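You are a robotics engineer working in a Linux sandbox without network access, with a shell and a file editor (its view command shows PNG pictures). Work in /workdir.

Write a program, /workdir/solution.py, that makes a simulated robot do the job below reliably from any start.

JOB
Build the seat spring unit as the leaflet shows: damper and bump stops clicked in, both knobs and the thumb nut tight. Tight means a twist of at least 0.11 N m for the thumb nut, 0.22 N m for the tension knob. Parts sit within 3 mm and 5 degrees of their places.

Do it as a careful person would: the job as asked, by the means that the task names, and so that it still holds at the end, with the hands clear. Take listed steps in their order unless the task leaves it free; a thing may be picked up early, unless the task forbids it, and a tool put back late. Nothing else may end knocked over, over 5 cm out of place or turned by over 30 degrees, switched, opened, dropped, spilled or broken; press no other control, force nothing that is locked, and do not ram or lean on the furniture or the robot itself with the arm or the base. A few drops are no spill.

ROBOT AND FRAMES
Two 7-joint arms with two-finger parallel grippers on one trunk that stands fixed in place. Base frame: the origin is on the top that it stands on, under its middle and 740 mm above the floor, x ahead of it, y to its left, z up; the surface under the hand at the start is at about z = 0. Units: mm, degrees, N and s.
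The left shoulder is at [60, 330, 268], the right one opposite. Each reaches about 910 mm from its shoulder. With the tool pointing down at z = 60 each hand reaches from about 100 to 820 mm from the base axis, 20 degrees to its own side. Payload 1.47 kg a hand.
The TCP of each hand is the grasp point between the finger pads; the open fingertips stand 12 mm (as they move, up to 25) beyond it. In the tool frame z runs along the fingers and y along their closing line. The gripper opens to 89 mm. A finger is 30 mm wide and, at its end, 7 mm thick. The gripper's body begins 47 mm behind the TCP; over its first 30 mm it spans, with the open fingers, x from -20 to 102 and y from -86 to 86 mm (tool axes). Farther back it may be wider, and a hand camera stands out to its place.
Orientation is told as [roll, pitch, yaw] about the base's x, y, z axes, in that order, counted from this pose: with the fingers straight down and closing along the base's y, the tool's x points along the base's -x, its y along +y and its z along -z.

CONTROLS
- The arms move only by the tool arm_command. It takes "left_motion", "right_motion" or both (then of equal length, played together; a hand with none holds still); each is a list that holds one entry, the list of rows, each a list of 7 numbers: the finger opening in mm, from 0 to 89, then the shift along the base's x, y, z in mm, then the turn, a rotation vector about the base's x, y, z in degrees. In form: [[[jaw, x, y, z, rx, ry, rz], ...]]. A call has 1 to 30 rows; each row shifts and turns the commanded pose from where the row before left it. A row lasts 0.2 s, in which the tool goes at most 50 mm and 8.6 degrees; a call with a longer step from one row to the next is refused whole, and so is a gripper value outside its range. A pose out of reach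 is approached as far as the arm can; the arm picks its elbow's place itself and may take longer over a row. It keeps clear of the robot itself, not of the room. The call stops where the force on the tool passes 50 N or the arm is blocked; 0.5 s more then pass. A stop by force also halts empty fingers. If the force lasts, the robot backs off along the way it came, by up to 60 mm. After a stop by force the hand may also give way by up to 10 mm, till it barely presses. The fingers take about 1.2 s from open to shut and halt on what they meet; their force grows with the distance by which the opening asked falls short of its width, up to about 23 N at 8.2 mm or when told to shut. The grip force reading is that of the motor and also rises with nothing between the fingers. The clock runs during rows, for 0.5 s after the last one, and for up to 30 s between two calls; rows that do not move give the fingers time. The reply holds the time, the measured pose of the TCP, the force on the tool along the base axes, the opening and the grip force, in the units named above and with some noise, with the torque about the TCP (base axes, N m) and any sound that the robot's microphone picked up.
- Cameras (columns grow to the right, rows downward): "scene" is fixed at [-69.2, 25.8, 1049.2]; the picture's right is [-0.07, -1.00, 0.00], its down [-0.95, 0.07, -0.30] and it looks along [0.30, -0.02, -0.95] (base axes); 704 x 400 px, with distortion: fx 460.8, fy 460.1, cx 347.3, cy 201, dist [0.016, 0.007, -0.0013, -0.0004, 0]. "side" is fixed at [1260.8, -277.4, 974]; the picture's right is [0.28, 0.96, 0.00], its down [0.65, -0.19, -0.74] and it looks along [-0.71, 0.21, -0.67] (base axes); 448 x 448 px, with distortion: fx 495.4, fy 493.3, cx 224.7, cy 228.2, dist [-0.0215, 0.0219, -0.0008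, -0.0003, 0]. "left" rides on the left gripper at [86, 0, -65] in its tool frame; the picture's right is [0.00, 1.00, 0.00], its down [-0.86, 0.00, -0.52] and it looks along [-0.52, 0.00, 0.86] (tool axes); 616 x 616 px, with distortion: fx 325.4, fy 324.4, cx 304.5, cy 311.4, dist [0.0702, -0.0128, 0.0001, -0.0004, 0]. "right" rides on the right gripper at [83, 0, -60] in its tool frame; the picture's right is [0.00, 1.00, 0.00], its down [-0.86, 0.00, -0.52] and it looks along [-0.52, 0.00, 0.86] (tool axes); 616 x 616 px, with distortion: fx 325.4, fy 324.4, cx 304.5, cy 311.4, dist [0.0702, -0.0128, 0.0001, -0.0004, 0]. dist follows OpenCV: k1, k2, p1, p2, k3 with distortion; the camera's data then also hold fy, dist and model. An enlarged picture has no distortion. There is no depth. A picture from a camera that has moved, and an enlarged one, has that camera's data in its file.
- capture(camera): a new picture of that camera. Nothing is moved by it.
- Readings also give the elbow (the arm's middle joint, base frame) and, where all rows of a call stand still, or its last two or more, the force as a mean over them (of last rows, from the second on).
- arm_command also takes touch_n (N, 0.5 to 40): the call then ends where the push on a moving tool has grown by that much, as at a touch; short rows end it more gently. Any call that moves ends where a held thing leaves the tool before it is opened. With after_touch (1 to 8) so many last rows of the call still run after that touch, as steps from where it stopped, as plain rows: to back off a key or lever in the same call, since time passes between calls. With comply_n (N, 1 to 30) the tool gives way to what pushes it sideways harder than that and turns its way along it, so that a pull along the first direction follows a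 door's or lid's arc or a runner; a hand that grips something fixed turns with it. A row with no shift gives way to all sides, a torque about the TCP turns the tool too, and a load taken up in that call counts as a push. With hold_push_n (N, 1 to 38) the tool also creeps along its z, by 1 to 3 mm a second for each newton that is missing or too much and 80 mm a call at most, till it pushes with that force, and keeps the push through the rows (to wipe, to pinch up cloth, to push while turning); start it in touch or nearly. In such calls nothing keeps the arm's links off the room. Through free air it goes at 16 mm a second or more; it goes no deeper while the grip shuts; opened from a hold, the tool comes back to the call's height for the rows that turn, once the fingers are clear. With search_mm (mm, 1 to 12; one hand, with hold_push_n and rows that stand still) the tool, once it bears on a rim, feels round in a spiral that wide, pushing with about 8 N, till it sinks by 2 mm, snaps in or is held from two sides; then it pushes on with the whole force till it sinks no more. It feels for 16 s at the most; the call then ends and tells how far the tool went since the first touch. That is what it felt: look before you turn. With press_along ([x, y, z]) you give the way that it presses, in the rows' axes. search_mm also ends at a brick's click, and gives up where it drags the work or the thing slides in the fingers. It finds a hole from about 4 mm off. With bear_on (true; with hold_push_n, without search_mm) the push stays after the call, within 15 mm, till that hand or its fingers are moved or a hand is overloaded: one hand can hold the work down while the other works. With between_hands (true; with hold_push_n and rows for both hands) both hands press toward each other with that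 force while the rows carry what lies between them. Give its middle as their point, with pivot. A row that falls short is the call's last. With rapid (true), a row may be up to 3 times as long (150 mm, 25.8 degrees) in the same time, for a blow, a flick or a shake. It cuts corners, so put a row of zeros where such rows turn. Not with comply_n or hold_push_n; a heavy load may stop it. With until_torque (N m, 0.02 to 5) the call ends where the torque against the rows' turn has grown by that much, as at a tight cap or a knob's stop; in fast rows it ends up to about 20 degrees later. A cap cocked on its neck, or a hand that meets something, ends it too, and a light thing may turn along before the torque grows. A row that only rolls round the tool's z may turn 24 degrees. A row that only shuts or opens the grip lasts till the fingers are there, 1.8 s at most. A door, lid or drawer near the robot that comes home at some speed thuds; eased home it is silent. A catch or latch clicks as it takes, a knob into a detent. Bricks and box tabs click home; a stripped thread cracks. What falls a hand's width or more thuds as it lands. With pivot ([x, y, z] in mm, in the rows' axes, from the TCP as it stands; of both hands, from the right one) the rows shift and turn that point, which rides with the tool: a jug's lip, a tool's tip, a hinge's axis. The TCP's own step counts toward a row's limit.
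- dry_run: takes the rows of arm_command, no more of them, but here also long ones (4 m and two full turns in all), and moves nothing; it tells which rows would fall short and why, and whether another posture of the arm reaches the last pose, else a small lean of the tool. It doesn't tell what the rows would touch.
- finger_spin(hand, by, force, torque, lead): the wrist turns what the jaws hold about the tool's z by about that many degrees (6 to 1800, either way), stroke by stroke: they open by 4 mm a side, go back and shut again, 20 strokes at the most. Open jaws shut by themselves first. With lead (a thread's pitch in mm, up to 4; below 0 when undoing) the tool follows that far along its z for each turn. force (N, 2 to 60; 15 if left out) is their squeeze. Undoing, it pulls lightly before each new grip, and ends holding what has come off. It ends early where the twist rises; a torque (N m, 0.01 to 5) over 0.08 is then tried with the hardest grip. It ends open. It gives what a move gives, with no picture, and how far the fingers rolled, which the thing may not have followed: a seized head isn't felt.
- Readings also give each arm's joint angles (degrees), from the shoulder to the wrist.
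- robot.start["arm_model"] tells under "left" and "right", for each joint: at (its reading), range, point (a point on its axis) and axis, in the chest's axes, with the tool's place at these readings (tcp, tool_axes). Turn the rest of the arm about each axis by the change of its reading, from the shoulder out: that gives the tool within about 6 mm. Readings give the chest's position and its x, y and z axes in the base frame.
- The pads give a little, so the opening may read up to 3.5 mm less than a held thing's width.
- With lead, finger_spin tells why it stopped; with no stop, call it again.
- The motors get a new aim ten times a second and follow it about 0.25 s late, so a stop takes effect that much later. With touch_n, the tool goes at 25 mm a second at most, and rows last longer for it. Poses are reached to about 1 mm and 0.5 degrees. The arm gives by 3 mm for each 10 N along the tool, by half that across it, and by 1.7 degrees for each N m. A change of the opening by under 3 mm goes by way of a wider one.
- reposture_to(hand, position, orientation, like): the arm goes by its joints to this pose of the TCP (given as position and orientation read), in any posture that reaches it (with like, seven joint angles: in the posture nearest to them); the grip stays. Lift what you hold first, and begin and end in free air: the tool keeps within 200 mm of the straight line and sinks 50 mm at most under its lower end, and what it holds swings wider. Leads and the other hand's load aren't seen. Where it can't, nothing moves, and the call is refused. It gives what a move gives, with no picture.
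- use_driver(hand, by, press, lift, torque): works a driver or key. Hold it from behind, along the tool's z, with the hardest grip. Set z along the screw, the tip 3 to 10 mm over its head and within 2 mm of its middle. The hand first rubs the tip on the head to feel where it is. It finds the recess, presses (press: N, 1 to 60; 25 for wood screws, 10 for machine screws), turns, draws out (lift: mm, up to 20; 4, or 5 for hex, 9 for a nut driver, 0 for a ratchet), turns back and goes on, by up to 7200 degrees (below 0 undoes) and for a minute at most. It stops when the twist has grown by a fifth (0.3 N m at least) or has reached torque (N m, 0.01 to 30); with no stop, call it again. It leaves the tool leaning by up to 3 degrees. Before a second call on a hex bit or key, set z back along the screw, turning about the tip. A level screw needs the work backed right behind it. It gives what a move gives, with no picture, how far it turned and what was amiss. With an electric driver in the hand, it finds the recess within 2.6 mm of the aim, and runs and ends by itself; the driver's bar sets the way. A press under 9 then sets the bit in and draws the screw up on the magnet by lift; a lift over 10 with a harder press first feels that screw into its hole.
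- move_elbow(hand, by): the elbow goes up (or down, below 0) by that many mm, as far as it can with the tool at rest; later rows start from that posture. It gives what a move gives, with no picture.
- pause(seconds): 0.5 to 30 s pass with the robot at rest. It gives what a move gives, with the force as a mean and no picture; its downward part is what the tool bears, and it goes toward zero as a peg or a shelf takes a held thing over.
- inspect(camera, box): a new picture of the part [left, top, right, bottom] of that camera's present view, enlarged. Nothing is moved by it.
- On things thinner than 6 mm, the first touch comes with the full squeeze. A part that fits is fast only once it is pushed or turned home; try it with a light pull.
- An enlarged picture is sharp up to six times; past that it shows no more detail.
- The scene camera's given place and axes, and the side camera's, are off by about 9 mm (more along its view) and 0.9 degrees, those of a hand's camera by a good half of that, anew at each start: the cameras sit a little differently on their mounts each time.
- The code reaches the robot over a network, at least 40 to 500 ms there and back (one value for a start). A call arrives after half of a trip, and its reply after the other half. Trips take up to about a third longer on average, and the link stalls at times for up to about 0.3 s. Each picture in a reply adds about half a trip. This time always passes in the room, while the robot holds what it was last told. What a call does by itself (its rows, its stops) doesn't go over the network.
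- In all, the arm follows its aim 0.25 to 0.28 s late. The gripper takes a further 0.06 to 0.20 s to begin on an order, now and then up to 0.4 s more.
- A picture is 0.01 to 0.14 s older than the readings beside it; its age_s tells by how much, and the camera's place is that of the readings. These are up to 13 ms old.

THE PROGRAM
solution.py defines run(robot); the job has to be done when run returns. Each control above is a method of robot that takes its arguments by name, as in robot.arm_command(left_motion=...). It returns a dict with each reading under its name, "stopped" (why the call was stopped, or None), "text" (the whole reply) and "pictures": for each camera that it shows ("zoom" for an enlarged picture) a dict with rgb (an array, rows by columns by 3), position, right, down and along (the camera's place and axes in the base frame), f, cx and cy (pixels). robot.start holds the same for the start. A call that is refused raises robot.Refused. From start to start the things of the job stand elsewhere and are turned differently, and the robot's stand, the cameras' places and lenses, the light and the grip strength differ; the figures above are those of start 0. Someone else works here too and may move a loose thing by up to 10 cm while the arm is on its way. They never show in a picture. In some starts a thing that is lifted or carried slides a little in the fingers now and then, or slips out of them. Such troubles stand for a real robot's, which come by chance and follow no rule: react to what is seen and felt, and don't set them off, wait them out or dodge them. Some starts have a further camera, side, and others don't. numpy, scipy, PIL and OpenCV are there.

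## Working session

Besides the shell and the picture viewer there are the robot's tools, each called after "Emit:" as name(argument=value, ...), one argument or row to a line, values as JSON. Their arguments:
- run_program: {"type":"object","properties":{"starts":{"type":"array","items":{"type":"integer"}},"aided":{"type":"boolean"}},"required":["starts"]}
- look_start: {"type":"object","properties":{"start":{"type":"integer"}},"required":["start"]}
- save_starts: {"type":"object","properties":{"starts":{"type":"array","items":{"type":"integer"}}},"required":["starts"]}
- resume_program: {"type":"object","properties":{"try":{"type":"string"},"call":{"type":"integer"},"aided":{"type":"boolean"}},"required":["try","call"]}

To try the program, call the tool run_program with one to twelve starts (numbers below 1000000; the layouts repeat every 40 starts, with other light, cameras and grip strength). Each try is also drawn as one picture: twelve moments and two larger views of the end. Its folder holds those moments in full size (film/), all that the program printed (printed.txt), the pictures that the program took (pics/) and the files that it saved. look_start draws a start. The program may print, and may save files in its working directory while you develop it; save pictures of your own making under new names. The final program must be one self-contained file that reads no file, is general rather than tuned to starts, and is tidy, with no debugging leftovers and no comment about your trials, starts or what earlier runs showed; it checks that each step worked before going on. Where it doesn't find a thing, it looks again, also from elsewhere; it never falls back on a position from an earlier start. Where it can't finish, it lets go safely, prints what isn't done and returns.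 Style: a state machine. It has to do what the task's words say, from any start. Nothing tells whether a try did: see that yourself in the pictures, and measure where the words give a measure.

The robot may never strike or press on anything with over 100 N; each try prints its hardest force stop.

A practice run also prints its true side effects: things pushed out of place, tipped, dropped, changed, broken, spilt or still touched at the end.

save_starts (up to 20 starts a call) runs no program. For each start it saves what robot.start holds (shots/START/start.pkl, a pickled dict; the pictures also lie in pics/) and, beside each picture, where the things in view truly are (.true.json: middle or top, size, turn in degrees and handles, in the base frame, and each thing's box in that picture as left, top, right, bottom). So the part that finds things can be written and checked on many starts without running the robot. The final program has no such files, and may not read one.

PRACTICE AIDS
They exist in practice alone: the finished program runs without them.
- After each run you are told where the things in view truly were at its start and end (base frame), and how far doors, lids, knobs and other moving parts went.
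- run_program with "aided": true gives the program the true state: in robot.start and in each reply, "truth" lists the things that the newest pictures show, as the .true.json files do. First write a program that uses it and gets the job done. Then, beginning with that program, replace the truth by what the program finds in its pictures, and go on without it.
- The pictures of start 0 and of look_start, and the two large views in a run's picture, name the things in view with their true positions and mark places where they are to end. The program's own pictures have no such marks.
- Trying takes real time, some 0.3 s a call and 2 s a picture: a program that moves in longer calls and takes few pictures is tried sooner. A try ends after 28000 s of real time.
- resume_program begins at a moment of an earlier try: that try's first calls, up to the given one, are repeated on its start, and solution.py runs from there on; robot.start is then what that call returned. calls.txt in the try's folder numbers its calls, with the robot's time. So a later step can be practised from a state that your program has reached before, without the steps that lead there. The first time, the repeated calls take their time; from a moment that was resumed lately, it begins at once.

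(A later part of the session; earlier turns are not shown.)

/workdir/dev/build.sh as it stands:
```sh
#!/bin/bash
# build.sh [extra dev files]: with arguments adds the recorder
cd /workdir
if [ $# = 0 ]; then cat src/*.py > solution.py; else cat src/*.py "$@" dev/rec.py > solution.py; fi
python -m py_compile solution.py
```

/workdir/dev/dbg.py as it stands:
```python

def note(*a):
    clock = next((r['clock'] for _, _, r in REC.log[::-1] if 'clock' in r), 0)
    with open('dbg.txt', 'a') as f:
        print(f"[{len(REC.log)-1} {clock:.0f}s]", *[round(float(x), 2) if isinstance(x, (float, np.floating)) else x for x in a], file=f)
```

```bash
cd /workdir; cat src/e_arm.py
```

```text
# ---------------------------------------------------------------- the arms

WIDE = 89


def finger_tip(width):
    """How far the fingertips stand beyond the TCP at this opening."""
    return np.sqrt(55 ** 2 - (width / 2 - 9.5) ** 2) - 30


def finger_spheres(width):
    """Spheres (x, y, z, radius) that fill the fingers, in the tool's frame."""
    tip, half = finger_tip(width), width / 2
    one = [(x, half + 3.5, tip - back, 3.5) for x in (-12, -6, 0, 6, 12) for back in (3, 8)]
    one += [(x, half + 7, tip - back, 7) for x in (-9, 0, 9) for back in (17, 26, 35)]
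    return np.r_[one, np.multiply(one, [1, -1, 1, 1])]


def hand_spheres(width):
    """Spheres that fill the hand behind the fingers."""
    knuckle = [np.interp(width, (0, 45, WIDE), column) for column in ((53, 73, 88), (-38, -51, -70))]
    link = np.linspace((width / 2 + 11, finger_tip(width) - 44), np.subtract(knuckle, (12, 0)), 3)
    link = np.r_[link, np.linspace(link[-1], (40, -100), 3)[1:]]
    spheres = [(x, side * y, z, 12) for x in (-6, 6) for side in (-1, 1) for y, z in link]
    spheres += [(x, y, -57, 10) for x in (-11, 0, 11) for y in (-28, -14, 0, 14, 28)]
    spheres += [(0, y, z, r) for y in (-24, 0, 24) for z, r in ((-80, 26), (-110, 31), (-140, 36))]
    spheres += [(0, 0, -175, 44), (-44, 0, -95, 19), (-44, 0, -112, 19)]
    return np.array(spheres)


def placed(poses, spheres):
    """The centres of the spheres for each of the poses."""
    return np.einsum("nij,kj->nki", poses[:, :3, :3], spheres[:, :3]) + poses[:, None, :3, 3]


class Chain:
    """The kinematics of one arm, worked out for many postures at once; joint angles are in radians."""

    def __init__(self, model, chest, side):
        self.side, self.rest, self.limits = side, np.radians(model["at"]), np.radians(model["range"])
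        self.points, self.axes = apply(chest, model["point"]), unit(np.array(model["axis"])) @ chest[:3, :3].T
        self.tool = pose(apply(chest, model["tcp"]))
        self.tool[:3, :3] = chest[:3, :3] @ Rotation.from_matrix(np.transpose(model["tool_axes"])).as_matrix()
        self.shoulder = self.points[1]

    def forward(self, joints):
        """The tool's poses, and a point and the axis of each joint."""
        frames, points, axes = np.tile(np.eye(4), (len(joints), 1, 1)), [], []
        for point, axis, angle in zip(self.points, self.axes, (joints - self.rest).T[..., None, None]):
            cross = np.cross(np.eye(3), axis)
            points.append(frames[:, :3, :3] @ point + frames[:, :3, 3])
            axes.append(frames[:, :3, :3] @ axis)
            frames[:, :3, :3] = frames[:, :3, :3] @ (
                np.eye(3) + np.sin(angle) * cross + (1 - np.cos(angle)) * (cross @ cross))
            frames[:, :3, 3] = points[-1] - frames[:, :3, :3] @ point
        return frames @ self.tool, np.stack(points, 1), np.stack(axes, 1)

    def solve(self, poses, seed=None):
        """Postures with the elbow up for the tool poses, and whether each is reached with room to spare."""
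        if seed is None:
            out = poses[:, :3, 3] - 200 * poses[:, :3, 2] - self.shoulder
            azimuth = np.arctan2(out[:, 1], out[:, 0])
            yaw = np.arctan2(-poses[:, 1, 0] - poses[:, 0, 1], poses[:, 1, 1] - poses[:, 0, 0])
            seed = np.tile(np.radians([0, 0, 0, 110, 0, 70, 0.0]), (len(poses), 1))
            seed[:, 0] = -self.side * azimuth
            seed[:, 6] = wrap(self.side * (yaw - azimuth) - np.pi, 2 * np.pi)
        joints = np.array(np.broadcast_to(seed, (len(poses), 7)))
        miss, busy = np.zeros(len(poses)), np.arange(len(poses))
        for _ in range(25):
            tools, points, axes = self.forward(joints[busy])
            turn = Rotation.from_matrix(poses[busy, :3, :3] @ tools[:, :3, :3].transpose(0, 2, 1)).as_rotvec()
            error = np.c_[(poses[busy, :3, 3] - tools[:, :3, 3]) / 300, turn, -0.03 * joints[busy, 2]]
            slopes = np.concatenate([np.cross(axes, tools[:, None, :3, 3] - points) / 300, axes,
                                     np.zeros((len(busy), 7, 1)) + 0.03 * np.eye(7)[:, 2:3]], 2)
            step = np.linalg.solve(slopes @ slopes.transpose(0, 2, 1) + 2e-4 * np.eye(7), slopes @ error[..., None])
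            size = abs(step).max(1)
            joints[busy] = np.clip(joints[busy] + step[..., 0] * np.minimum(1, 0.4 / (size + 1e-9)), *self.limits.T)
            miss[busy] = 300 * np.linalg.norm(error[:, :6], axis=1)
            busy = busy[size[:, 0] > 1e-3]
            if not len(busy):
                break
        return joints, (miss < 1) & (self.spare(joints) > 8) & (self.stretch(joints) < 647.5)

    def spare(self, joints):
        """How many degrees the nearest joint is from the end of its range; those of the elbow count double."""
        return np.degrees(np.minimum(joints - self.limits[:, 0], self.limits[:, 1] - joints) * [1, 1, 1, 2, 1, 1, 1]).min(1)

    def stretch(self, joints):
        """The distance of the wrist from the shoulder."""
        return np.linalg.norm(self.forward(joints)[1][:, 5] - self.shoulder, axis=1)

    def spheres(self, joints):
        """The centres and radii of spheres that fill the arm from the elbow to the hand."""
        tools, points, axes = self.forward(joints)
        elbow, wrist, flange = points[:, 3], points[:, 5], tools[:, :3, 3] - 225 * tools[:, :3, 2]
        forearm = [elbow + share * (wrist - elbow) for share in (0.25, 0.5, 0.75)]
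        return np.stack([elbow, *forearm, wrist, flange], 1), np.array([75, 70, 62, 62, 66, 52.0])


class Arm:
    """One arm with its hand and camera. It moves clear of the things that it is told of."""

    def __init__(self, robot, name, things):
        start = robot.start
        chest = pose(start["chest position"])
        chest[:3, :3] = np.transpose(start["chest axes"])
        self.robot, self.name, self.things, self.side = robot, name, things, 1 if name == "left" else -1
        self.chain = Chain(start["arm_model"][name], chest, self.side)
        self.column = Thing("arm's foot", COLUMN, pose(self.chain.shoulder * [1, 1, 0]))
        things.append(self.column)
        self.other, self.load, self.hold, self.jaw, self.sounds = None, None, None, WIDE, ""
        self.read(start)
        picture = start["pictures"][name]
        camera = pose(picture["position"])
        camera[:3, :3] = Rotation.from_matrix(np.transpose([picture[k] for k in ("right", "down", "along")])).as_matrix()
        self.aim, self.mount, self.white = self.pose, inverse(self.pose) @ camera, np.ones(3)
        self.parked, self.keep_out = False, self.outline()

    def read(self, reply):
        roll, pitch, yaw = reply[f"{self.name}_orientation"]
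        self.pose = tool_pose(reply[f"{self.name}_position"], yaw, pitch, roll)
        self.joints = np.radians(reply[f"{self.name}_joint angles"])
        self.width, self.force = reply[f"{self.name}_width"], np.array(reply[f"{self.name}_ft_force"])
        self.text, self.stopped = reply["text"], reply["stopped"]
        self.sounds += str(reply.get("heard", ""))
        if self.load:
            self.load.pose = self.pose @ self.hold

    def call(self, control, **arguments):
        try:
            self.read(getattr(self.robot, control)(**arguments))
        except self.robot.Refused as refusal:
            raise Trouble(f"{control} was refused: {refusal}") from refusal
        if self.load and self.width < self.jaw + 8:
            self.load = None
            raise Trouble("the part slipped out of the fingers")

    # Moving

    def rows(self, goal, step=40, turn=7):
        """Rows that take the aim straight to the goal."""
        shift, rotation = goal[:3, 3] - self.aim[:3, 3], turn_between(self.aim, goal)
        count = int(np.ceil(max(np.linalg.norm(shift) / step, np.linalg.norm(rotation) / turn, 1e-6)))
        return [[float(self.jaw), *(shift / count).tolist(), *(rotation / count).tolist()]] * count

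    def still(self, count):
        return [[float(self.jaw)] + [0.0] * 6] * count

    def play(self, rows, **options):
        """Plays the rows; tells whether they all ran."""
        for first in range(0, len(rows), 30):
            self.call("arm_command", **{f"{self.name}_motion": [rows[first:first + 30]]}, **options)
            if self.stopped:
                break
        return not self.stopped

    def glide(self, goal, step=40, **options):
        """Goes straight to the goal; tells whether it got there without a stop."""
        arrived = self.play(self.rows(goal, step) + self.still(1), **options)
        self.aim = goal if arrived and np.linalg.norm(goal[:3, 3] - self.pose[:3, 3]) < 4 else self.pose
        return arrived

    def settle(self):
        """Makes up for what the tool, or its load, is off its aim; the arm takes its aims in whole millimetres."""
        point = self.hold[:3, 3] if self.load else np.zeros(3)
        miss = (apply(self.aim, point) - apply(self.pose, point)) * [1, 1, 0]
        if abs(miss).max() > 0.6:
            self.play([[float(self.jaw), *np.round(miss).tolist(), 0.0, 0.0, 0.0]] + self.still(1))

    def lift(self, by, step=40, **options):
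        """Goes straight up, or down; tells whether it got there without a stop."""
        return self.glide(shifted(self.aim, (self.pose[2, 3] + by - self.aim[2, 3]) * Z), step, **options)

    def grip(self, jaw):
        if jaw != self.jaw:
            self.jaw = jaw
            self.play(self.still(2))

    def hand(self, jaw):
        """Spheres that fill the whole hand with its camera."""
        camera = apply(self.mount, -13 * Z)
        stalk = np.c_[np.linspace(camera, (36, 0, -128), 4), (23, 14, 14, 14)]
        return np.r_[finger_spheres(jaw), hand_spheres(jaw), stalk]

    def lowest(self, tools, jaw):
        """The height of the hand's lowest point for each of the tool poses."""
        hand = self.hand(jaw)
        return (placed(tools, hand)[..., 2] - hand[:, 3]).min(1)

    def room(self, joints, jaw, skip=()):
        """For each posture, how far the arm and the hand keep from the things and from the other arm."""
        things = [thing for thing in self.things if thing is not self.load and thing not in skip]
        tools, hand = self.chain.forward(joints)[0], self.hand(jaw)
        centres, (links, girths) = placed(tools, hand), self.chain.spheres(joints)
        gap = np.minimum(clearance(things, centres, hand[:, 3]),
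                         clearance([thing for thing in things if thing is not self.column], links, girths))
        gap = np.minimum(gap, (links[..., 2] - girths).min(1))
        centres, radii = np.concatenate([centres, links], 1), np.r_[hand[:, 3], girths]
        for centre, radius in zip(*self.other.keep_out):
            gap = np.minimum(gap, (np.linalg.norm(centres - centre, axis=2) - radii).min(1) - radius)
        return gap

    def outline(self):
        """A few spheres round this arm as it stands."""
        centres, radii = self.chain.spheres(self.joints[None])
        more = [(centres[0, 0] + self.chain.shoulder) / 2, *apply(self.pose, [(0, 0, -30), (25, 0, -110)])]
        return np.r_[centres[0], more], np.r_[radii, 80, 70, 95]

    def raised(self, joints, height):
        """A posture near the given one with the TCP at least this high, or None."""
        tool = self.chain.forward(joints[None])[0][0]
        if tool[2, 3] >= height:
            return joints
        out = (tool[:3, 3] - self.chain.shoulder) * [1, 1, 0]
        pulls = (0, -60, -120, -180) if np.linalg.norm(out) > 260 else (120, 180, 60, 0)
        tries = np.array([shifted(tool, pull * unit(out) + (height - tool[2, 3]) * Z) for pull in pulls])
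        postures, fine = self.chain.solve(tries, joints)
        return postures[fine.argmax()] if fine.any() else None

    def passable(self, path):
        """Whether the postures keep well clear of everything, and high, but for the two ends."""
        gap, tools = self.room(path, self.jaw), self.chain.forward(path)[0]
        low = self.lowest(tools, self.jaw)
        if self.load:
            points = placed(tools @ self.hold, self.load.shape.spheres)
            gap = np.minimum(gap, clearance([t for t in self.things if t is not self.load], points, np.ones(1)))
            low = np.minimum(low, points[..., 2].min(1))
        steps = np.linalg.norm(np.diff(placed(tools, 80 * np.eye(3)), axis=0), axis=2).max(1)
        gone = np.r_[0, np.cumsum(steps)]

        def enough(values, slope, plenty):
            ramp = np.minimum(values[0] + slope * gone, values[-1] + slope * (gone[-1] - gone))
            return (values >= np.minimum(ramp - 10 * slope - 1, plenty)).all()

        return enough(gap, 0.15, 22) and enough(low, 0.3, 90)

    def route(self, goal):
        """Postures that lead clear of everything to the goal posture, as low as may be; or None."""
        lifted = [[self.raised(end, height) for end in (self.joints, goal)] for height in (0, 170, 230, 300, 370, 430)]
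        lifted = [pair for pair in lifted if pair[0] is not None and pair[1] is not None]
        detours, fine = self.chain.solve(np.array([self.around(azimuth, reach, 400) for azimuth in (0, -30, 35)
                                                   for reach in (420, 300)]))
        for detour, (first, last) in itertools.product([None, *detours[fine]], lifted):
            stops = [self.joints, first, last, goal]
            if detour is not None:
                stops.insert(2, np.r_[detour[:6], (first[6] + last[6]) / 2])
            hops, path = [], []
            for a, b in itertools.pairwise(stops):
                sweep = np.degrees(abs(b - a) * [1, 1, 1, 1, 0.6, 0.6, 0.4]).max()
                hops += list(np.linspace(a, b, int(np.ceil(sweep / 70)) + 1)[1:])
                path += list(np.linspace(a, b, int(sweep / 1.5) + 2))
            if self.passable(np.array(path)):
                return hops
        return None

    def swing(self, goal, joints=None):
        """Goes to the goal through free air, once the other arm is out of the way."""
        self.other.park()
        self.travel(goal, joints)

    def travel(self, goal, joints=None):
        if joints is None:
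            (joints,), (fine,) = self.chain.solve(goal[None])
            if not fine:
                raise Trouble(f"out of the {self.name} arm's reach")
        hops = self.route(joints)
        if hops is None:
            raise Trouble(f"no free way for the {self.name} arm")
        self.parked = False
        for k, hop in enumerate(hops):
            tool = goal if k == len(hops) - 1 else self.chain.forward(hop[None])[0][0]
            angles = Rotation.from_matrix(tool[:3, :3] * [-1, 1, -1]).as_euler("xyz", degrees=True)
            self.call("reposture_to", hand=self.name, position=tool[:3, 3].tolist(), orientation=angles.tolist(),
                      like=np.degrees(hop).tolist())
            self.aim = self.pose if self.stopped else tool
            if self.stopped:
                raise Trouble(f"the {self.name} arm was stopped: {self.stopped}")

    def around(self, azimuth, reach, height, pitch=0.0):
        """A tool pose told from the shoulder, with the azimuth counted toward the arm's own side."""
        place = self.chain.shoulder * [1, 1, 0] + apply(pose(turn=self.side * azimuth * Z), [reach, 0, height])
        return tool_pose(place, self.side * (azimuth + 90), pitch)

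    def park(self):
        """Takes the arm out of the other one's way."""
        if not self.parked:
            self.travel(self.around(75, 330, 400))
            self.parked, self.keep_out = True, self.outline()

    def strain(self, joints):
        """A cost for postures near the end of a joint's range or of the arm's reach."""
        return np.maximum(40 - self.chain.spare(joints), 0) / 20 + np.maximum(self.chain.stretch(joints) - 615, 0) / 15

    # Looking

    def viewpoint(self, point, distance, yaw=None, pitch=0.0):
        """A free pose near the wished one that sees the point, with its posture and its cost; or None."""
        tries = np.array(list(itertools.product(range(0, 360, 20), (-30, -15, 0, 15, 30), (1, 1.3, 1.7))))
        tools = np.array([tool_pose((0, 0, 0), turn, lean) for turn, lean, _ in tries])
        cameras = tools @ self.mount
        eyes = point - cameras[:, :3, 2] * distance * tries[:, 2:]
        tools[:, :3, 3] = eyes - cameras[:, :3, 3]
        joints, fine = self.chain.solve(tools)
        cost = self.strain(joints) + abs(tries[:, 1] - pitch) / 20 + 3 * (tries[:, 2] - 1)
        cost += abs(joints - self.joints).sum(1) / 4 if yaw is None else abs(wrap(tries[:, 0] - yaw)) / 25
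        fine &= (self.room(joints, self.jaw) > 25) & (self.lowest(tools, self.jaw) > 125) & (tools[:, 0, 3] > 60)
        for k in sorted(np.flatnonzero(fine), key=lambda k: cost[k]):
            start = point + 45 * unit(eyes[k] - point) + np.c_[circle(12, count=4), np.zeros(4)]
            if not any(thing.hides(start, eyes[k]).any() for thing in self.things if thing.shape.high[2] > 200):
                if self.route(joints[k]) is None:
                    continue
                return tools[k], joints[k], cost[k]
        return None

    def look(self, point=None, size=None):
        """A picture from the hand's camera; with a point, an enlarged one of so many mm round it."""
        if point is None:
            picture = self.robot.capture(camera=self.name)["pictures"][self.name]
        else:
            whole = self.robot.start["pictures"][self.name]
            local = apply(inverse(self.pose @ self.mount), point)
            middle = local[:2] / local[2] * whole["f"] + [whole["cx"], whole["cy"]]
            width = len(whole["rgb"])
            half = np.clip(size / 2 / local[2] * whole["f"], width / 12, width / 2)
            middle = np.clip(middle, half, width - half)
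            box = np.round(np.r_[middle - half, middle + half]).astype(int).tolist()
            picture = self.robot.inspect(camera=self.name, box=box)["pictures"]["zoom"]
        return View(picture, self)
```

```bash
cd /workdir; cat src/f_find.py
```

```text
# ---------------------------------------------------------------- finding things

CELL = 3
GRID = np.stack(np.meshgrid(np.arange(-120, 1100, CELL), np.arange(-950, 950, CELL)), -1).astype(float)


def level(x):
    """The pose of a thing that stands at x[0], x[1] on the table and is turned by x[2]."""
    return pose([x[0], x[1], 0], x[2] * Z)


def from_above(view, layer, free, height):
    """A layer of the picture as it lies on the grid at this height, and where the view shows the grid."""
    pixels = view.project(np.dstack([GRID, np.full(GRID.shape[:2], height)])).astype(np.float32)
    return [cv2.remap(image.astype(np.float32), pixels, None, cv2.INTER_LINEAR) for image in (layer, free)]


def stencil(weigh, reach, yaw):
    """Weights on the grid's cells round a thing with this yaw; weigh(points) tells them in its own frame."""
    steps = np.arange(-(reach // CELL), reach // CELL + 1) * CELL
    points = np.stack(np.meshgrid(steps, steps, [0.0]), -1).reshape(-1, 3)
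    return weigh(apply(pose(turn=-yaw * Z), points)).reshape(len(steps), -1).astype(np.float32)


def peaks(scores, yaws, count, apart):
    """The best few (score, x, y, yaw) from one score map for each yaw."""
    best, found = np.max(scores, 0), []
    for _ in range(count):
        cell = np.unravel_index(best.argmax(), best.shape)
        found.append((best[cell], *GRID[cell], yaws[np.argmax([score[cell] for score in scores])]))
        best[np.linalg.norm(GRID - GRID[cell], axis=2) < apart] = -np.inf
    return found


def base_pattern(points):
    """How bright the base looks from above: a dark plate with a bright ring between two labels."""
    x, y = abs(points[:, :2].T)
    bright = ((x < 35) & (abs(y - 38) < 6.5)) | (abs(np.hypot(x, y) - 16) < 3)
    pattern = np.where(bright, 2.0, np.where((x < 140) & (y < 50), -1, 1)) * ((x < 158) & (y < 68))
    return (pattern - pattern.sum() / (pattern != 0).sum() * (pattern != 0)) / abs(pattern).sum()


def fit_base(view, guess, reach):
    """The base's pose in one view, with its height left free to take up the camera's error, and its support."""
    middle = apply(guess, PLATE_TOP * Z)
    outline = Outline(view, BASE, guess)
    if outline.share_seen < 0.5:
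        return guess, 0.0
    guess = shifted(guess, view.on_level([view.project(middle) + outline.best_shift(reach)], PLATE_TOP)[0] - middle)
    x, support = align([view], BASE, lambda x, _: shifted(guess, x[:3]) @ pose(turn=x[3:]), [15, 15, 15, 0.6, 0.6, 3],
                       [10, 8, 6, 4, 3, 2, 1.5])
    return shifted(guess, x[:3]) @ pose(turn=x[3:]), support


def find_base(views):
    """The base's likeliest pose, or None."""
    yaws, found = np.arange(0, 180, 6), []
    stencils = [stencil(base_pattern, 172, yaw) for yaw in yaws]
    for view in views:
        brightness = np.log(view.rgb.mean(2) + 20)
        plan, seen = from_above(view, np.clip(brightness - np.median(brightness[view.free()]), -0.6, 0.4), view.free(), 12)
        for _, *x in peaks([cv2.filter2D(plan * seen, -1, weights) for weights in stencils], yaws, 2, 60):
            found.append((fit_base(view, level(x), 6)[1], level(x)))
    support, place = max(found, key=lambda pair: pair[0])
    return place if support > 0.5 else None


def calibrate(arm, views, base):
    """Corrects the arm's camera mount and colour from views of the base; gives the base's pose and the support."""
    seen = [(view, *fit_base(view, base, 25)) for view in views]
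    seen = [(view, place) for view, place, support in seen if support > 0.45]
    if not seen:
        return base, 0.0
    slopes = np.vstack([np.c_[np.eye(3, 2), -view.pose[:3, :3]] for view, _ in seen] + [np.c_[np.zeros((3, 2)), 0.15 * np.eye(3)]])
    misses = np.concatenate([place[:3, 3] - base[:3, 3] for _, place in seen] + [np.zeros(3)])
    coarse = np.linalg.lstsq(slopes, misses, rcond=None)[0]
    turn = np.median([wrap(bearing(place[:, 0]) - bearing(base[:, 0])) for _, place in seen])
    mount = arm.mount @ pose(coarse[2:])
    arm.mount = mount

    def model(x, view):
        return view.pose @ inverse(view.tool @ mount @ pose(x[3:6], x[6:9])) @ base @ level(x)

    x, support = align([view for view, _ in seen], BASE, model, [5, 5, 1, 5, 5, 5, 0.6, 0.6, 0.6], [5, 4, 3, 2, 1.5, 1, 0.7],
                       start=np.r_[coarse[:2] @ base[:2, :2], turn, np.zeros(6)])
    arm.mount, base = mount @ pose(x[3:6], x[6:9]), base @ level(x)
    around = apply(base, np.c_[plate(330, 150, 50), np.zeros(8)])
    around = np.vstack([np.linspace(a, b, 15) for a, b in zip(around, np.roll(around, 1, 0))])
    colours = np.vstack([np.exp(view.sample(view.project(around)[view.shows(view.project(around)) & ~view.behind_hand(around)], 2)) - 40
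                         for view, _ in seen])
    arm.white = np.median(colours / colours[:, 1:2], 0)
    return base, support


def leaflet_pose(base, x):
    """The leaflet's pose, told from the base: on which side, how far off, how far along and how much turned."""
    return base @ pose(turn=x[0] * Z) @ level(x[1:]) @ pose(turn=90 * X)


def find_leaflet(views, base):
    """The pose of the leaflet, which stands beside the base and faces it, or None."""
    rim = np.vstack([np.c_[line_points(a, b, 20)[:, :2], np.tile(unit(b - a)[::-1] * [1, -1], (len(line_points(a, b, 20)), 1))]
                     for a, b in zip(BOARD.solids[0].outline, np.roll(BOARD.solids[0].outline, -1, 0))])
    bands = [apply(BOARD_IN_LEAFLET, np.c_[rim[:, :2] + out * rim[:, 2:], np.zeros(len(rim))]) for out in (-7, 12, -50)]
    tries = np.array(list(itertools.product((90, -90), range(60, 260, 8), range(-200, 201, 12), range(-28, 29, 4))))
    places = np.array([leaflet_pose(base, x) for x in tries])
    total, count = np.zeros(len(tries)), np.zeros(len(tries))
    for view in views:
        grey = np.log(view.rgb.mean(2).astype(np.float32) + 20)
        paper = cv2.blur(cv2.dilate(grey, np.ones((3, 3))), (3, 3))
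        printed = cv2.blur(np.minimum(cv2.dilate(grey, np.ones((7, 7))) - grey, 0.4), (21, 21))
        inner, outer, deep = (view.project(placed(places, band)).astype(np.float32) for band in bands)
        pick = functools.partial(cv2.remap, map2=None, interpolation=cv2.INTER_NEAREST)
        seen = pick(np.float32(view.free()), inner) * pick(np.float32(view.free()), outer)
        total += (seen * (np.clip(pick(paper, inner) - pick(paper, outer), -0.25, 0.25) + pick(printed, deep))).sum(1)
        count += seen.sum(1)
    best = tries[(total / (count + 40)).argmax()]
    x, support = align(views, BOARD, lambda x, _: leaflet_pose(base, [best[0], *x]) @ BOARD_IN_LEAFLET, [10, 10, 4],
                       [14, 10, 7, 5, 3], start=best[1:])
    return leaflet_pose(base, [best[0], *x]) if support > 0.3 else None


def colour_map(views, colour, height, things):
    """For each cell of the grid, how much the views show this colour there; steep, close views count most."""
    total, count = 0.0, 0.0
    for view in views:
        free, weight = view.free(things), view.worth(np.dstack([GRID, 0 * GRID[..., 0]])) ** 5
        layer, seen = from_above(view, view.coloured(colour) & free, free, height)
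        total, count = total + weight * layer, count + weight * seen
    return total / np.maximum(count, 0.3 ** 5)


def spots(views, shape, colour, things, yaws=(0,), count=6):
    """Where patches of this colour lie that are about as large as the shape, as (score, x, y, yaw)."""
    height = shape.high[2] if colour == "white" else min(0.6 * shape.high[2], 40)

    def weigh(points):
        gap = np.min([shape.distance(points + z * Z, 15) for z in np.linspace(1, shape.high[2] - 1, 5)], 0)
        inside, ring = gap < 0.5, (gap > 5) & (gap < 14) & (np.linalg.norm(points, axis=1) > shape.high[1])
        return inside / inside.sum() - 0.7 * ring / ring.sum()

    layer = colour_map(views, colour, height, things)
    scores = [cv2.filter2D(layer, -1, stencil(weigh, np.hypot(*shape.high[:2]) + 15, yaw)) for yaw in yaws]
    return [spot for spot in peaks(scores, yaws, count, shape.high[1] + 10) if spot[0] > 0.1]


def overlap(views, shape, place, colour, things):
    """How well the shape covers the patch of this colour that it lies on, from 0 to 1."""
    both = bare = beside = 0.0
    points = apply(place, shape.spheres[::3, :3])
    for view in views:
        scale = view.scale(apply(place, shape.middle))
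        inside, patch = view.silhouette(shape, place), view.coloured(colour)
        around = (cv2.dilate(inside, np.ones((int(20 * scale) + 1,) * 2)) > inside) & view.free(things)
        front = [thing for thing in things if thing.shape is not RACK and thing.hides(points, view.eye).any()]
        inside = (inside > 0) & view.free(front)
        both += (inside & patch).sum() / scale ** 2
        bare += (inside & ~patch).sum() / scale ** 2
        beside += (around & patch).sum() / scale ** 2
    share = 0.4 if colour == "white" else 0.6 if shape is DAMPER.shape else 1  # of the thing that shows its colour
    return both / (max(both, share * (both + bare), 200) + beside)


def resting(kind, place, tilt, heading, floor=0.0):
    """The pose of a part that lies on the floor with its core over the place and its top toward the heading."""
    turn = pose(turn=heading * Z) @ pose(turn=tilt * Y)
    lowest = min(apply(turn, hull)[:, 2].min() for hull in kind.shape.hulls)
    return shifted(turn, np.r_[place[:2] - apply(turn, kind.core)[:2], floor - lowest])


def refine(views, shape, place, things, spread, reaches):
    """Fits the pose: shifts along the base's axes and turns about them, round the shape's middle."""
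    middle = apply(place, shape.middle)

    def model(x, _=None):
        return pose(middle + x[:3], x[3:]) @ shifted(place, -middle)

    x, support = align(views, shape, model, np.maximum(spread, 1e-3), reaches, things)
    return model(x), support


def slid(view, shape, place, things, reach):
    """Slides the shape over the table to where its outline fits the view best; gives the pose and the contrast."""
    middle, outline = apply(place, shape.middle), Outline(view, shape, place, things)
    if len(outline.points) < 12:
        return place, 0.0
    shift = outline.best_shift(reach)
    contrast = outline.contrast((outline.pixels + shift)[:, None], 0.6 * outline.scale).mean()
    return shifted(place, view.on_level([view.project(middle) + shift], middle[2])[0] - middle), contrast


def showing(views, point, things, count=3):
    """The best few views that show the point."""
    ranked = sorted(views, key=lambda view: -view.worth(point))
    return list(itertools.islice((view for view in ranked if view.sees(point[None], things)[0]), count))


def judged(views, kind, place, things, spread, reaches=(4, 3, 2, 1.2, 0.8)):
    """A part's fitted pose, and how well its edges and its colour bear that out, from 0 to 1."""
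    place, support = refine(views, kind.shape, place, things, spread, reaches)
    return place, np.sqrt(support * overlap(views, kind.shape, place, kind.colour, things))


def floors_at(place, things):
    """The heights on which a part near this place may lie."""
    flat = [thing for thing in things if thing.shape in (BASE, RACK, REST)]
    return [0] + [top for top in (PLATE_TOP, RACK.high[2])
                  if clearance(flat, np.array([[[*place[:2], top - 2]]]), np.zeros(1))[0] < 3.9]


def examine(views, kind, place, things, anyhow):
    """How a round part lies near this place, upright on the table or anyhow: its pose and how well that fits."""
    views = showing(views, np.r_[place[:2], min(0.8 * kind.shape.high[2], 40) + max(floors_at(place, things))], things)
    if not views:
        return None, 0.0
    tries = []
    for floor, tilt in itertools.product(floors_at(place, things), (0, *kind.tilts)) if anyhow else [(0, 0)]:
        for heading in range(0, 360, 20) if tilt % 180 else (0, 20, 40) if kind is KNOB else (0,):
            guess, contrast = slid(views[0], kind.shape, resting(kind, place, tilt, heading, floor), things, 14)
            tries.append((contrast + overlap(views, kind.shape, guess, kind.colour, things) + (tilt == 0), tilt, guess))
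    found = []
    for _, tilt, guess in sorted(tries, key=lambda entry: -entry[0])[:8]:
        guess, score = judged(views, kind, guess, things, [4, 4, 0, 0, 0, 10 * (tilt % 180 > 0 or kind is KNOB)])
        found.append((guess, score - 0.05 * (tilt > 0)))
        if anyhow and len(views) > 1:
            guess, score = judged(views, kind, guess, things, [4, 4, 6, 10, 10, 10], (7, 5, 4, 3, 2, 1.2, 0.8))
            found.append((guess, score - 0.1))
    return max(found, key=lambda pair: pair[1])


def examine_bracket(views, place, things):
    """How the bracket lies near this pose, flat or tilted on its rest: its pose and how well that fits."""
    shape = BRACKET.shape
    views = showing(views, apply(place, shape.middle), things)
    if not views:
        return None, 0.0
    found = []
    for along, roll in itertools.product((0, -12, 12), (0, -20, 20)):
        guess = level([*apply(place, along * X)[:2], bearing(place[:, 0])]) @ pose(turn=roll * X)
        guess, _ = slid(views[0], shape, shifted(guess, (4 + abs(roll) / 3) * Z), things, 8)
        found.append(judged(views, BRACKET, guess, things, [6, 6, 5, 8, 8, 4], (8, 6, 4, 3, 2, 1.2)))
    return max(found, key=lambda pair: pair[1])


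def off_table(views, place, things):
    """Whether the views show the floor round this place rather than the table's grey."""
    ring = np.c_[np.r_[circle(40), circle(55)] + place[:2], np.zeros(64)]
    grey, floor, seen = 0, 0, 0
    for view in showing(views, np.r_[place[:2], 10], things):
        columns, rows = view.project(ring)[view.sees(ring, things)].astype(int).T
        _, saturation, value = (layer[rows, columns] for layer in view.hsv)
        grey += ((saturation < 0.07) & (abs(value - 0.9) < 0.35)).sum()
        floor += ((saturation > 0.08) & (saturation < 0.3) & (value > 0.4)).sum()
        seen += len(rows)
    return grey < 0.4 * seen or floor > 0.3 * seen


def find_furniture(views, name, shape, colour, things):
    """The rack or the bracket's rest as a thing, or None."""
    found = []
    for _, *x in spots(views, shape, colour, things, np.arange(0, 180, 5), 3):
        near = showing(views, level(x)[:3, 3] + 20 * Z, things)
        place, support = refine(near, shape, level(x), things, [8, 8, 0, 0, 0, 5], [10, 7, 5, 3, 2])
        found.append((np.sqrt(support * overlap(near, shape, place, colour, things)), Thing(name, shape, place)))
    score, thing = max(found, key=lambda pair: pair[0], default=(0, None))
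    return thing if score > 0.4 else None


def find_parts(views, kind, count, things, blanks, least):
    """Up to so many loose parts of this kind that score no less than the least, none of them at the blank places."""
    alike = dict(white=(BASE, RACK), yellow=(REST,), orange=(REST,)).get(kind.colour, ())
    screens = [thing for thing in things if thing.shape in alike or thing.shape not in (BASE, RACK, REST)]
    yaws, found = np.arange(0, 180, 5) if kind is BRACKET else (0,), []
    for _, *x in spots(views, kind.shape, kind.colour, screens, yaws, 2 if kind is BRACKET else 7):
        if any(np.linalg.norm(blank[:2] - x[:2]) < 15 for blank in blanks):
            continue
        if kind is BRACKET:
            place, score = examine_bracket(views, level(x), things)
        elif kind is DAMPER or len(floors_at(x, things)) > 1 or not off_table(views, x, things):
            place, score = examine(views, kind, np.array(x), things, False)
            if 0.12 < score < 0.6 and sum(known > 0.6 for known, _ in found) < count:
                place, score = examine(views, kind, np.array(x), things, True)
        else:
            continue
        if score > least:
            part = Thing(kind.name, kind.shape, place, kind)
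            part.sure = score > 0.55 and part.tilt < 3 and abs(place[2, 3]) < 2
            part.score = score
            found.append((score, part))
    parts = []
    for _, part in sorted(found, key=lambda pair: -pair[0]):
        if all(np.linalg.norm(part.middle - other.middle) > 1.5 * kind.shape.high[1] for other in parts):
            parts.append(part)
    return parts[:count]


def find_hold(view, kind, hold, things):
    """How the part really sits in the fingers, given how it was taken; and how well that is borne out."""
    pivot = apply(hold, (kind.band[1] - 6) * Z)

    def model(x, _=None):
        return view.tool @ pose(pivot + x[:3], x[3:]) @ shifted(hold, -pivot)

    spread, down = [2, 0.7, 2, 1, 3, 1], -view.tool[2, :3] * [1, 0, 1]
    x, support = align([view], kind.shape, model, spread, [3, 2, 1.2, 0.8, 0.5], things)
    for slide, turn in itertools.product((0, 5, 11, 18), (0, 12, -12, 25, -25)) if support < 0.6 else ():
        x, support = max((x, support), align([view], kind.shape, model, [4, 0.7, 4, 1, 8, 1], [6, 4, 3, 2, 1.2, 0.8, 0.5],
                                             things, np.r_[slide * down, turn * Y]), key=lambda pair: pair[1])
    sight = unit(pivot - view.arm.mount[:3, 3])  # the picture tells little about the place along this line
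    x[:3] -= np.clip(x[0] / sight[0], -1, 1) * sight
    return inverse(view.tool) @ model(x), support
```

```bash
cd /workdir; cat src/g_plan.py
```

```text
# ---------------------------------------------------------------- planning how to hold a part

GAP = 12  # how much wider than a part the fingers stand while they pass it
DROPS = {CUP: (0, 12, 24, 30, 36, 42, 48), SPRING: (0, 10, 20)}  # how far above its place a part may be let slide down its post


@dataclass
class Pinch:
    """A way to hold a part: the part's pose in the tool's frame, the opening, and how poor a hold it is."""
    hold: np.ndarray
    width: float
    cost: float


@dataclass
class Station:
    """Where the hand takes or leaves a part, how high above that it hovers first, and in which posture."""
    tool: np.ndarray
    rise: float
    joints: np.ndarray
    drop: float
    cost: float


@dataclass
class Plan:
    arm: Arm
    pinch: Pinch
    pick: Station
    place: Station
    seat: float  # None where the part is only set down elsewhere on the table

    @property
    def cost(self):
        return self.pinch.cost + self.pick.cost + self.place.cost + 0.3 * self.arm.parked


def only_pads_touch(kind, pinch):
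    part = [Thing(kind.name, kind.shape, pinch.hold)]
    return all(clearance(part, spheres[None, :, :3], spheres[:, 3])[0] > least for spheres, least in (
        (finger_spheres(pinch.width + GAP), 0.8), (finger_spheres(pinch.width + 3), 0.8), (hand_spheres(pinch.width), 2.5)))


def round_pinches(kind, lean):
    """Holds on a round part, with the hand leaning so far about the closing line."""
    low, high, width = kind.band
    tip, found = finger_tip(width), []
    for depth, aside in itertools.product((2, 4, 6, 8, 10, 13, 16), (0, 6, -6, 11, -11) if lean else (0,)):
        middle = high - 2 if abs(lean) < 40 else low + 2 if abs(lean) > 140 else (low + high) / 2
        tool = pose(middle * Z, (180 + lean) * Y) @ pose([aside, 0, depth - tip])
        line = apply(inverse(tool), np.arange(low + 0.25, high, 0.5)[:, None] * Z)
        line = line[(abs(line[:, 0]) < 14) & (line[:, 2] < tip - 1.5)]
        if len(line) >= 10 and (abs(lean) > 40 or apply(tool, tip * Z)[2] > low - 3 * (kind in THREADS)):
            bite = tip - line[:, 2].min()
            cost = min(abs(lean), 60) / 12 + max(14 - len(line) / 2, 0) / 5 + max(8 - bite, 0) / 4 + abs(aside) / 16
            found.append(Pinch(inverse(tool), width, cost))
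    return found


def bracket_pinches():
    """Holds across the bracket, with the hand leaning along it or rolled about it."""
    found = []
    for along, lean, roll, bite in itertools.product((0, 12, -12, 24, -24), (0, 8, -8, 16, -16),
                                                     (0, 6, -6, 12, -12, 18, -18, 24, -24), (7, 4.2)):
        sin, cos = abs(np.sin(np.radians(roll))), np.cos(np.radians(roll))
        width = 48 * cos + 5 * sin
        depth = 24 * sin - 2.5 * cos + bite - 15 * np.sin(np.radians(abs(lean)))
        tool = pose([along, 0, 2.5], roll * X) @ pose(turn=(180 + lean) * Y) @ pose((depth - finger_tip(width)) * Z)
        if not (lean and roll):
            found.append(Pinch(inverse(tool), width, abs(along) / 10 + abs(lean) / 4 + abs(roll) / 6 + (7 - bite) / 4))
    return found


@functools.cache
def pinches(kind):
    """The holds on this kind of part, best first."""
    leans = [0] + [sense * lean for lean in (8, 16, 24, 30, 38, 45, 52, 60, 70, 90, 120, 135, 150) for sense in (1, -1)]
    found = bracket_pinches() if kind is BRACKET else [pinch for lean in leans for pinch in round_pinches(kind, lean)]
    return sorted((pinch for pinch in found if only_pads_touch(kind, pinch)), key=lambda pinch: pinch.cost)


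def spins(kind, place, free):
    """The part's pose turned about its own axis in all the ways that look the same to the fingers."""
    step = 180 if kind is BRACKET else 60 if kind is KNOB and not free else 15
    if step == 15 and np.linalg.norm(place[2, :2]) > 0.1:
        place = place @ pose(turn=bearing(place[2]) * Z)
    ends = [place] + [place @ pose(kind.shape.high[2] * Z, 180 * Y)] * (kind in (SPRING, BUFFER) and not free)
    return np.array([end @ pose(turn=angle * Z) for end in ends for angle in range(0, 360, step)])


def station(arm, part, pinch, places, rise, drops=(0,), beside=()):
    """The best tool pose that has the part at one of the places and can be reached from straight above, or None.

    The hand hovers higher by the rise. It may come close to the things beside the place.
    """
    tools = places @ inverse(pinch.hold)
    tools = tools[(abs(tools[:, 2, 1]) < 0.25) & (tools[:, 2, 2] < 0.05)]
    opening, best = pinch.width + GAP, None
    tools = tools[np.minimum(arm.lowest(tools, opening), arm.lowest(tools, pinch.width)) + drops[-1] > 0.6] if len(tools) else tools
    if not len(tools):
        return None
    joints, fine = arm.chain.solve(pose(rise * Z) @ tools)
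    tools, joints = tools[fine], joints[fine]
    if not len(tools):
        return None
    lifts = np.unique(np.r_[drops, rise * np.array([0, 0.1, 0.22, 0.36, 0.55, 0.75, 1])])
    ladder = np.concatenate([pose(lift * Z) @ tools for lift in lifts])
    postures, fine = arm.chain.solve(ladder, np.tile(joints, (len(lifts), 1)))
    far, near = (np.where(fine, arm.room(postures, opening, skip), -1).reshape(len(lifts), -1)
                 for skip in ((part, *beside), (part,)))
    strain = arm.strain(postures).reshape(len(lifts), -1).max(0)
    for drop in drops:
        free, touching = far[lifts >= drop].min(0), near[lifts >= drop].min(0) < (3 if drop else 0.8)
        cost = np.where(touching | (free < 1.5), np.inf, strain + 12 / np.maximum(free, 1) + drop / 30)
        cost += np.maximum(8 - near[lifts >= drop + 12].min(0, initial=8), 0) / 4
        k = cost.argmin()
        if cost[k] < (best.cost if best else np.inf):
            best = Station(tools[k], rise, joints[k], drop, cost[k])
    return best


def assembly(things):
    return [thing for thing in things if thing.shape is BASE or thing.seat is not None]


def pick_station(arm, part, pinch, places=None):
    places = spins(part.kind, part.pose, False) if places is None else places
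    if part.seat is not None:
        rise = max(POST_TOP + 12 - part.pose[2, 3], 45)
        return station(arm, part, pinch, places, rise, beside=assembly(arm.things))
    beside = [thing for thing in arm.things if thing.shape is {DAMPER: RACK, BRACKET: REST}.get(part.kind)]
    return station(arm, part, pinch, places, max(100 - apply(part.pose, part.shape.corners)[:, 2].max(), 80), beside=beside)


def seat_station(arm, part, pinch, base, seat):
    kind = part.kind
    return station(arm, part, pinch, spins(kind, base.pose @ pose([seat, 0, kind.height]), True),
                   POST_TOP + 12 - kind.height, DROPS.get(kind, (0,)), assembly(arm.things))


def plan_mounting(arms, part, base, seats):
    """The best way to take the part straight to one of the seats, or None."""
    best = None
    for pinch, arm in itertools.product(pinches(part.kind), arms):
        limit = best.cost if best else np.inf
        if pinch.cost + 0.8 >= limit:
            break
        pick = pick_station(arm, part, pinch)
        for seat in seats if pick and pinch.cost + pick.cost + 0.4 < limit else ():
            place = seat_station(arm, part, pinch, base, seat)
            if place and (not best or Plan(arm, pinch, pick, place, seat).cost < best.cost):
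                best = Plan(arm, pinch, pick, place, seat)
    return best


def plan_regrip(arms, part):
    """The best way to take hold again of a part that is on its post or in its hole, or None."""
    best = None
    for pinch, arm in itertools.product(pinches(part.kind), arms):
        if best and pinch.cost + 0.8 >= best.cost:
            break
        if part.kind not in THREADS or np.linalg.norm(pinch.hold[:2, 2:]) < 0.01:
            pick = pick_station(arm, part, pinch)
            if pick and (not best or Plan(arm, pinch, pick, pick, part.seat).cost < best.cost):
                best = Plan(arm, pinch, pick, pick, part.seat)
    return best


def free_spots(things):
    """Places on the table between the things, with how far each is from the nearest of them."""
    loose = [thing for thing in things if thing.kind or thing.shape in (BASE, RACK, REST)]
    inside = cv2.convexHull(np.float32([thing.middle[:2] for thing in loose]))[:, 0].astype(float)
    points = GRID[::10, ::10].reshape(-1, 2)
    points = np.c_[points, np.full(len(points), 10)][polygon_distance(inside, points) < 0]
    gaps = np.min([clearance(things, points[:, None] + height * Z, np.zeros(1), 90) for height in (0, 80, 160)], 0)
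    return points[gaps > 40], gaps[gaps > 40]


def plan_relay(arms, part, base, seats, things):
    """The best way to set the part down where, and how, it can be taken for mounting; or None."""
    kind, tilt, best = part.kind, angle_between(part.pose[:3, 2], Z), None
    spots, gaps = free_spots([thing for thing in things if thing is not part])
    upright = pinches(kind)[0]
    takers = [arm for arm in arms if any(seat_station(arm, part, upright, base, seat) for seat in seats)] or arms

    def awkward(arm):
        return np.maximum(abs(np.linalg.norm((spots - arm.chain.shoulder)[:, :2], axis=1) - 450) - 130, 0) / 30

    ways = [(0, 3.0 * (kind is STOP))] + [(90, 8.0)] * (tilt > 60)
    for pinch, arm in itertools.product(pinches(kind), arms):
        if best and pinch.cost + 1.5 > best.cost:
            break
        pick = pick_station(arm, part, pinch)
        costs = np.min([awkward(taker) for taker in takers], 0) + awkward(arm) / 3 + (90 - gaps) / 20
        costs += np.linalg.norm(spots - part.middle, axis=1) / 500
        for k, (end_tilt, extra) in itertools.product(np.argsort(costs)[:3] if pick else (), ways):
            if best and pinch.cost + pick.cost + costs[k] + extra + 0.4 > best.cost:
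                continue
            headings = range(0, 360, 30) if end_tilt else (0,)
            places = np.concatenate([spins(kind, resting(kind, spots[k], end_tilt, h), True) for h in headings])
            place = station(arm, part, pinch, places, 100)
            if place:
                place.cost += costs[k] + extra
                if not best or Plan(arm, pinch, pick, place, None).cost < best.cost:
                    best = Plan(arm, pinch, pick, place, None)
    return best


def make_plan(arms, part, base, seats, things):
    direct = plan_mounting(arms, part, base, seats)
    if direct and direct.cost < 8:
        return direct
    relay = plan_relay(arms, part, base, seats, things)
    return relay if relay and (not direct or relay.cost + 4 < direct.cost) else direct
```

```bash
cd /workdir; dev/build.sh dev/dbg.py && echo ok
```

```text
ok
```

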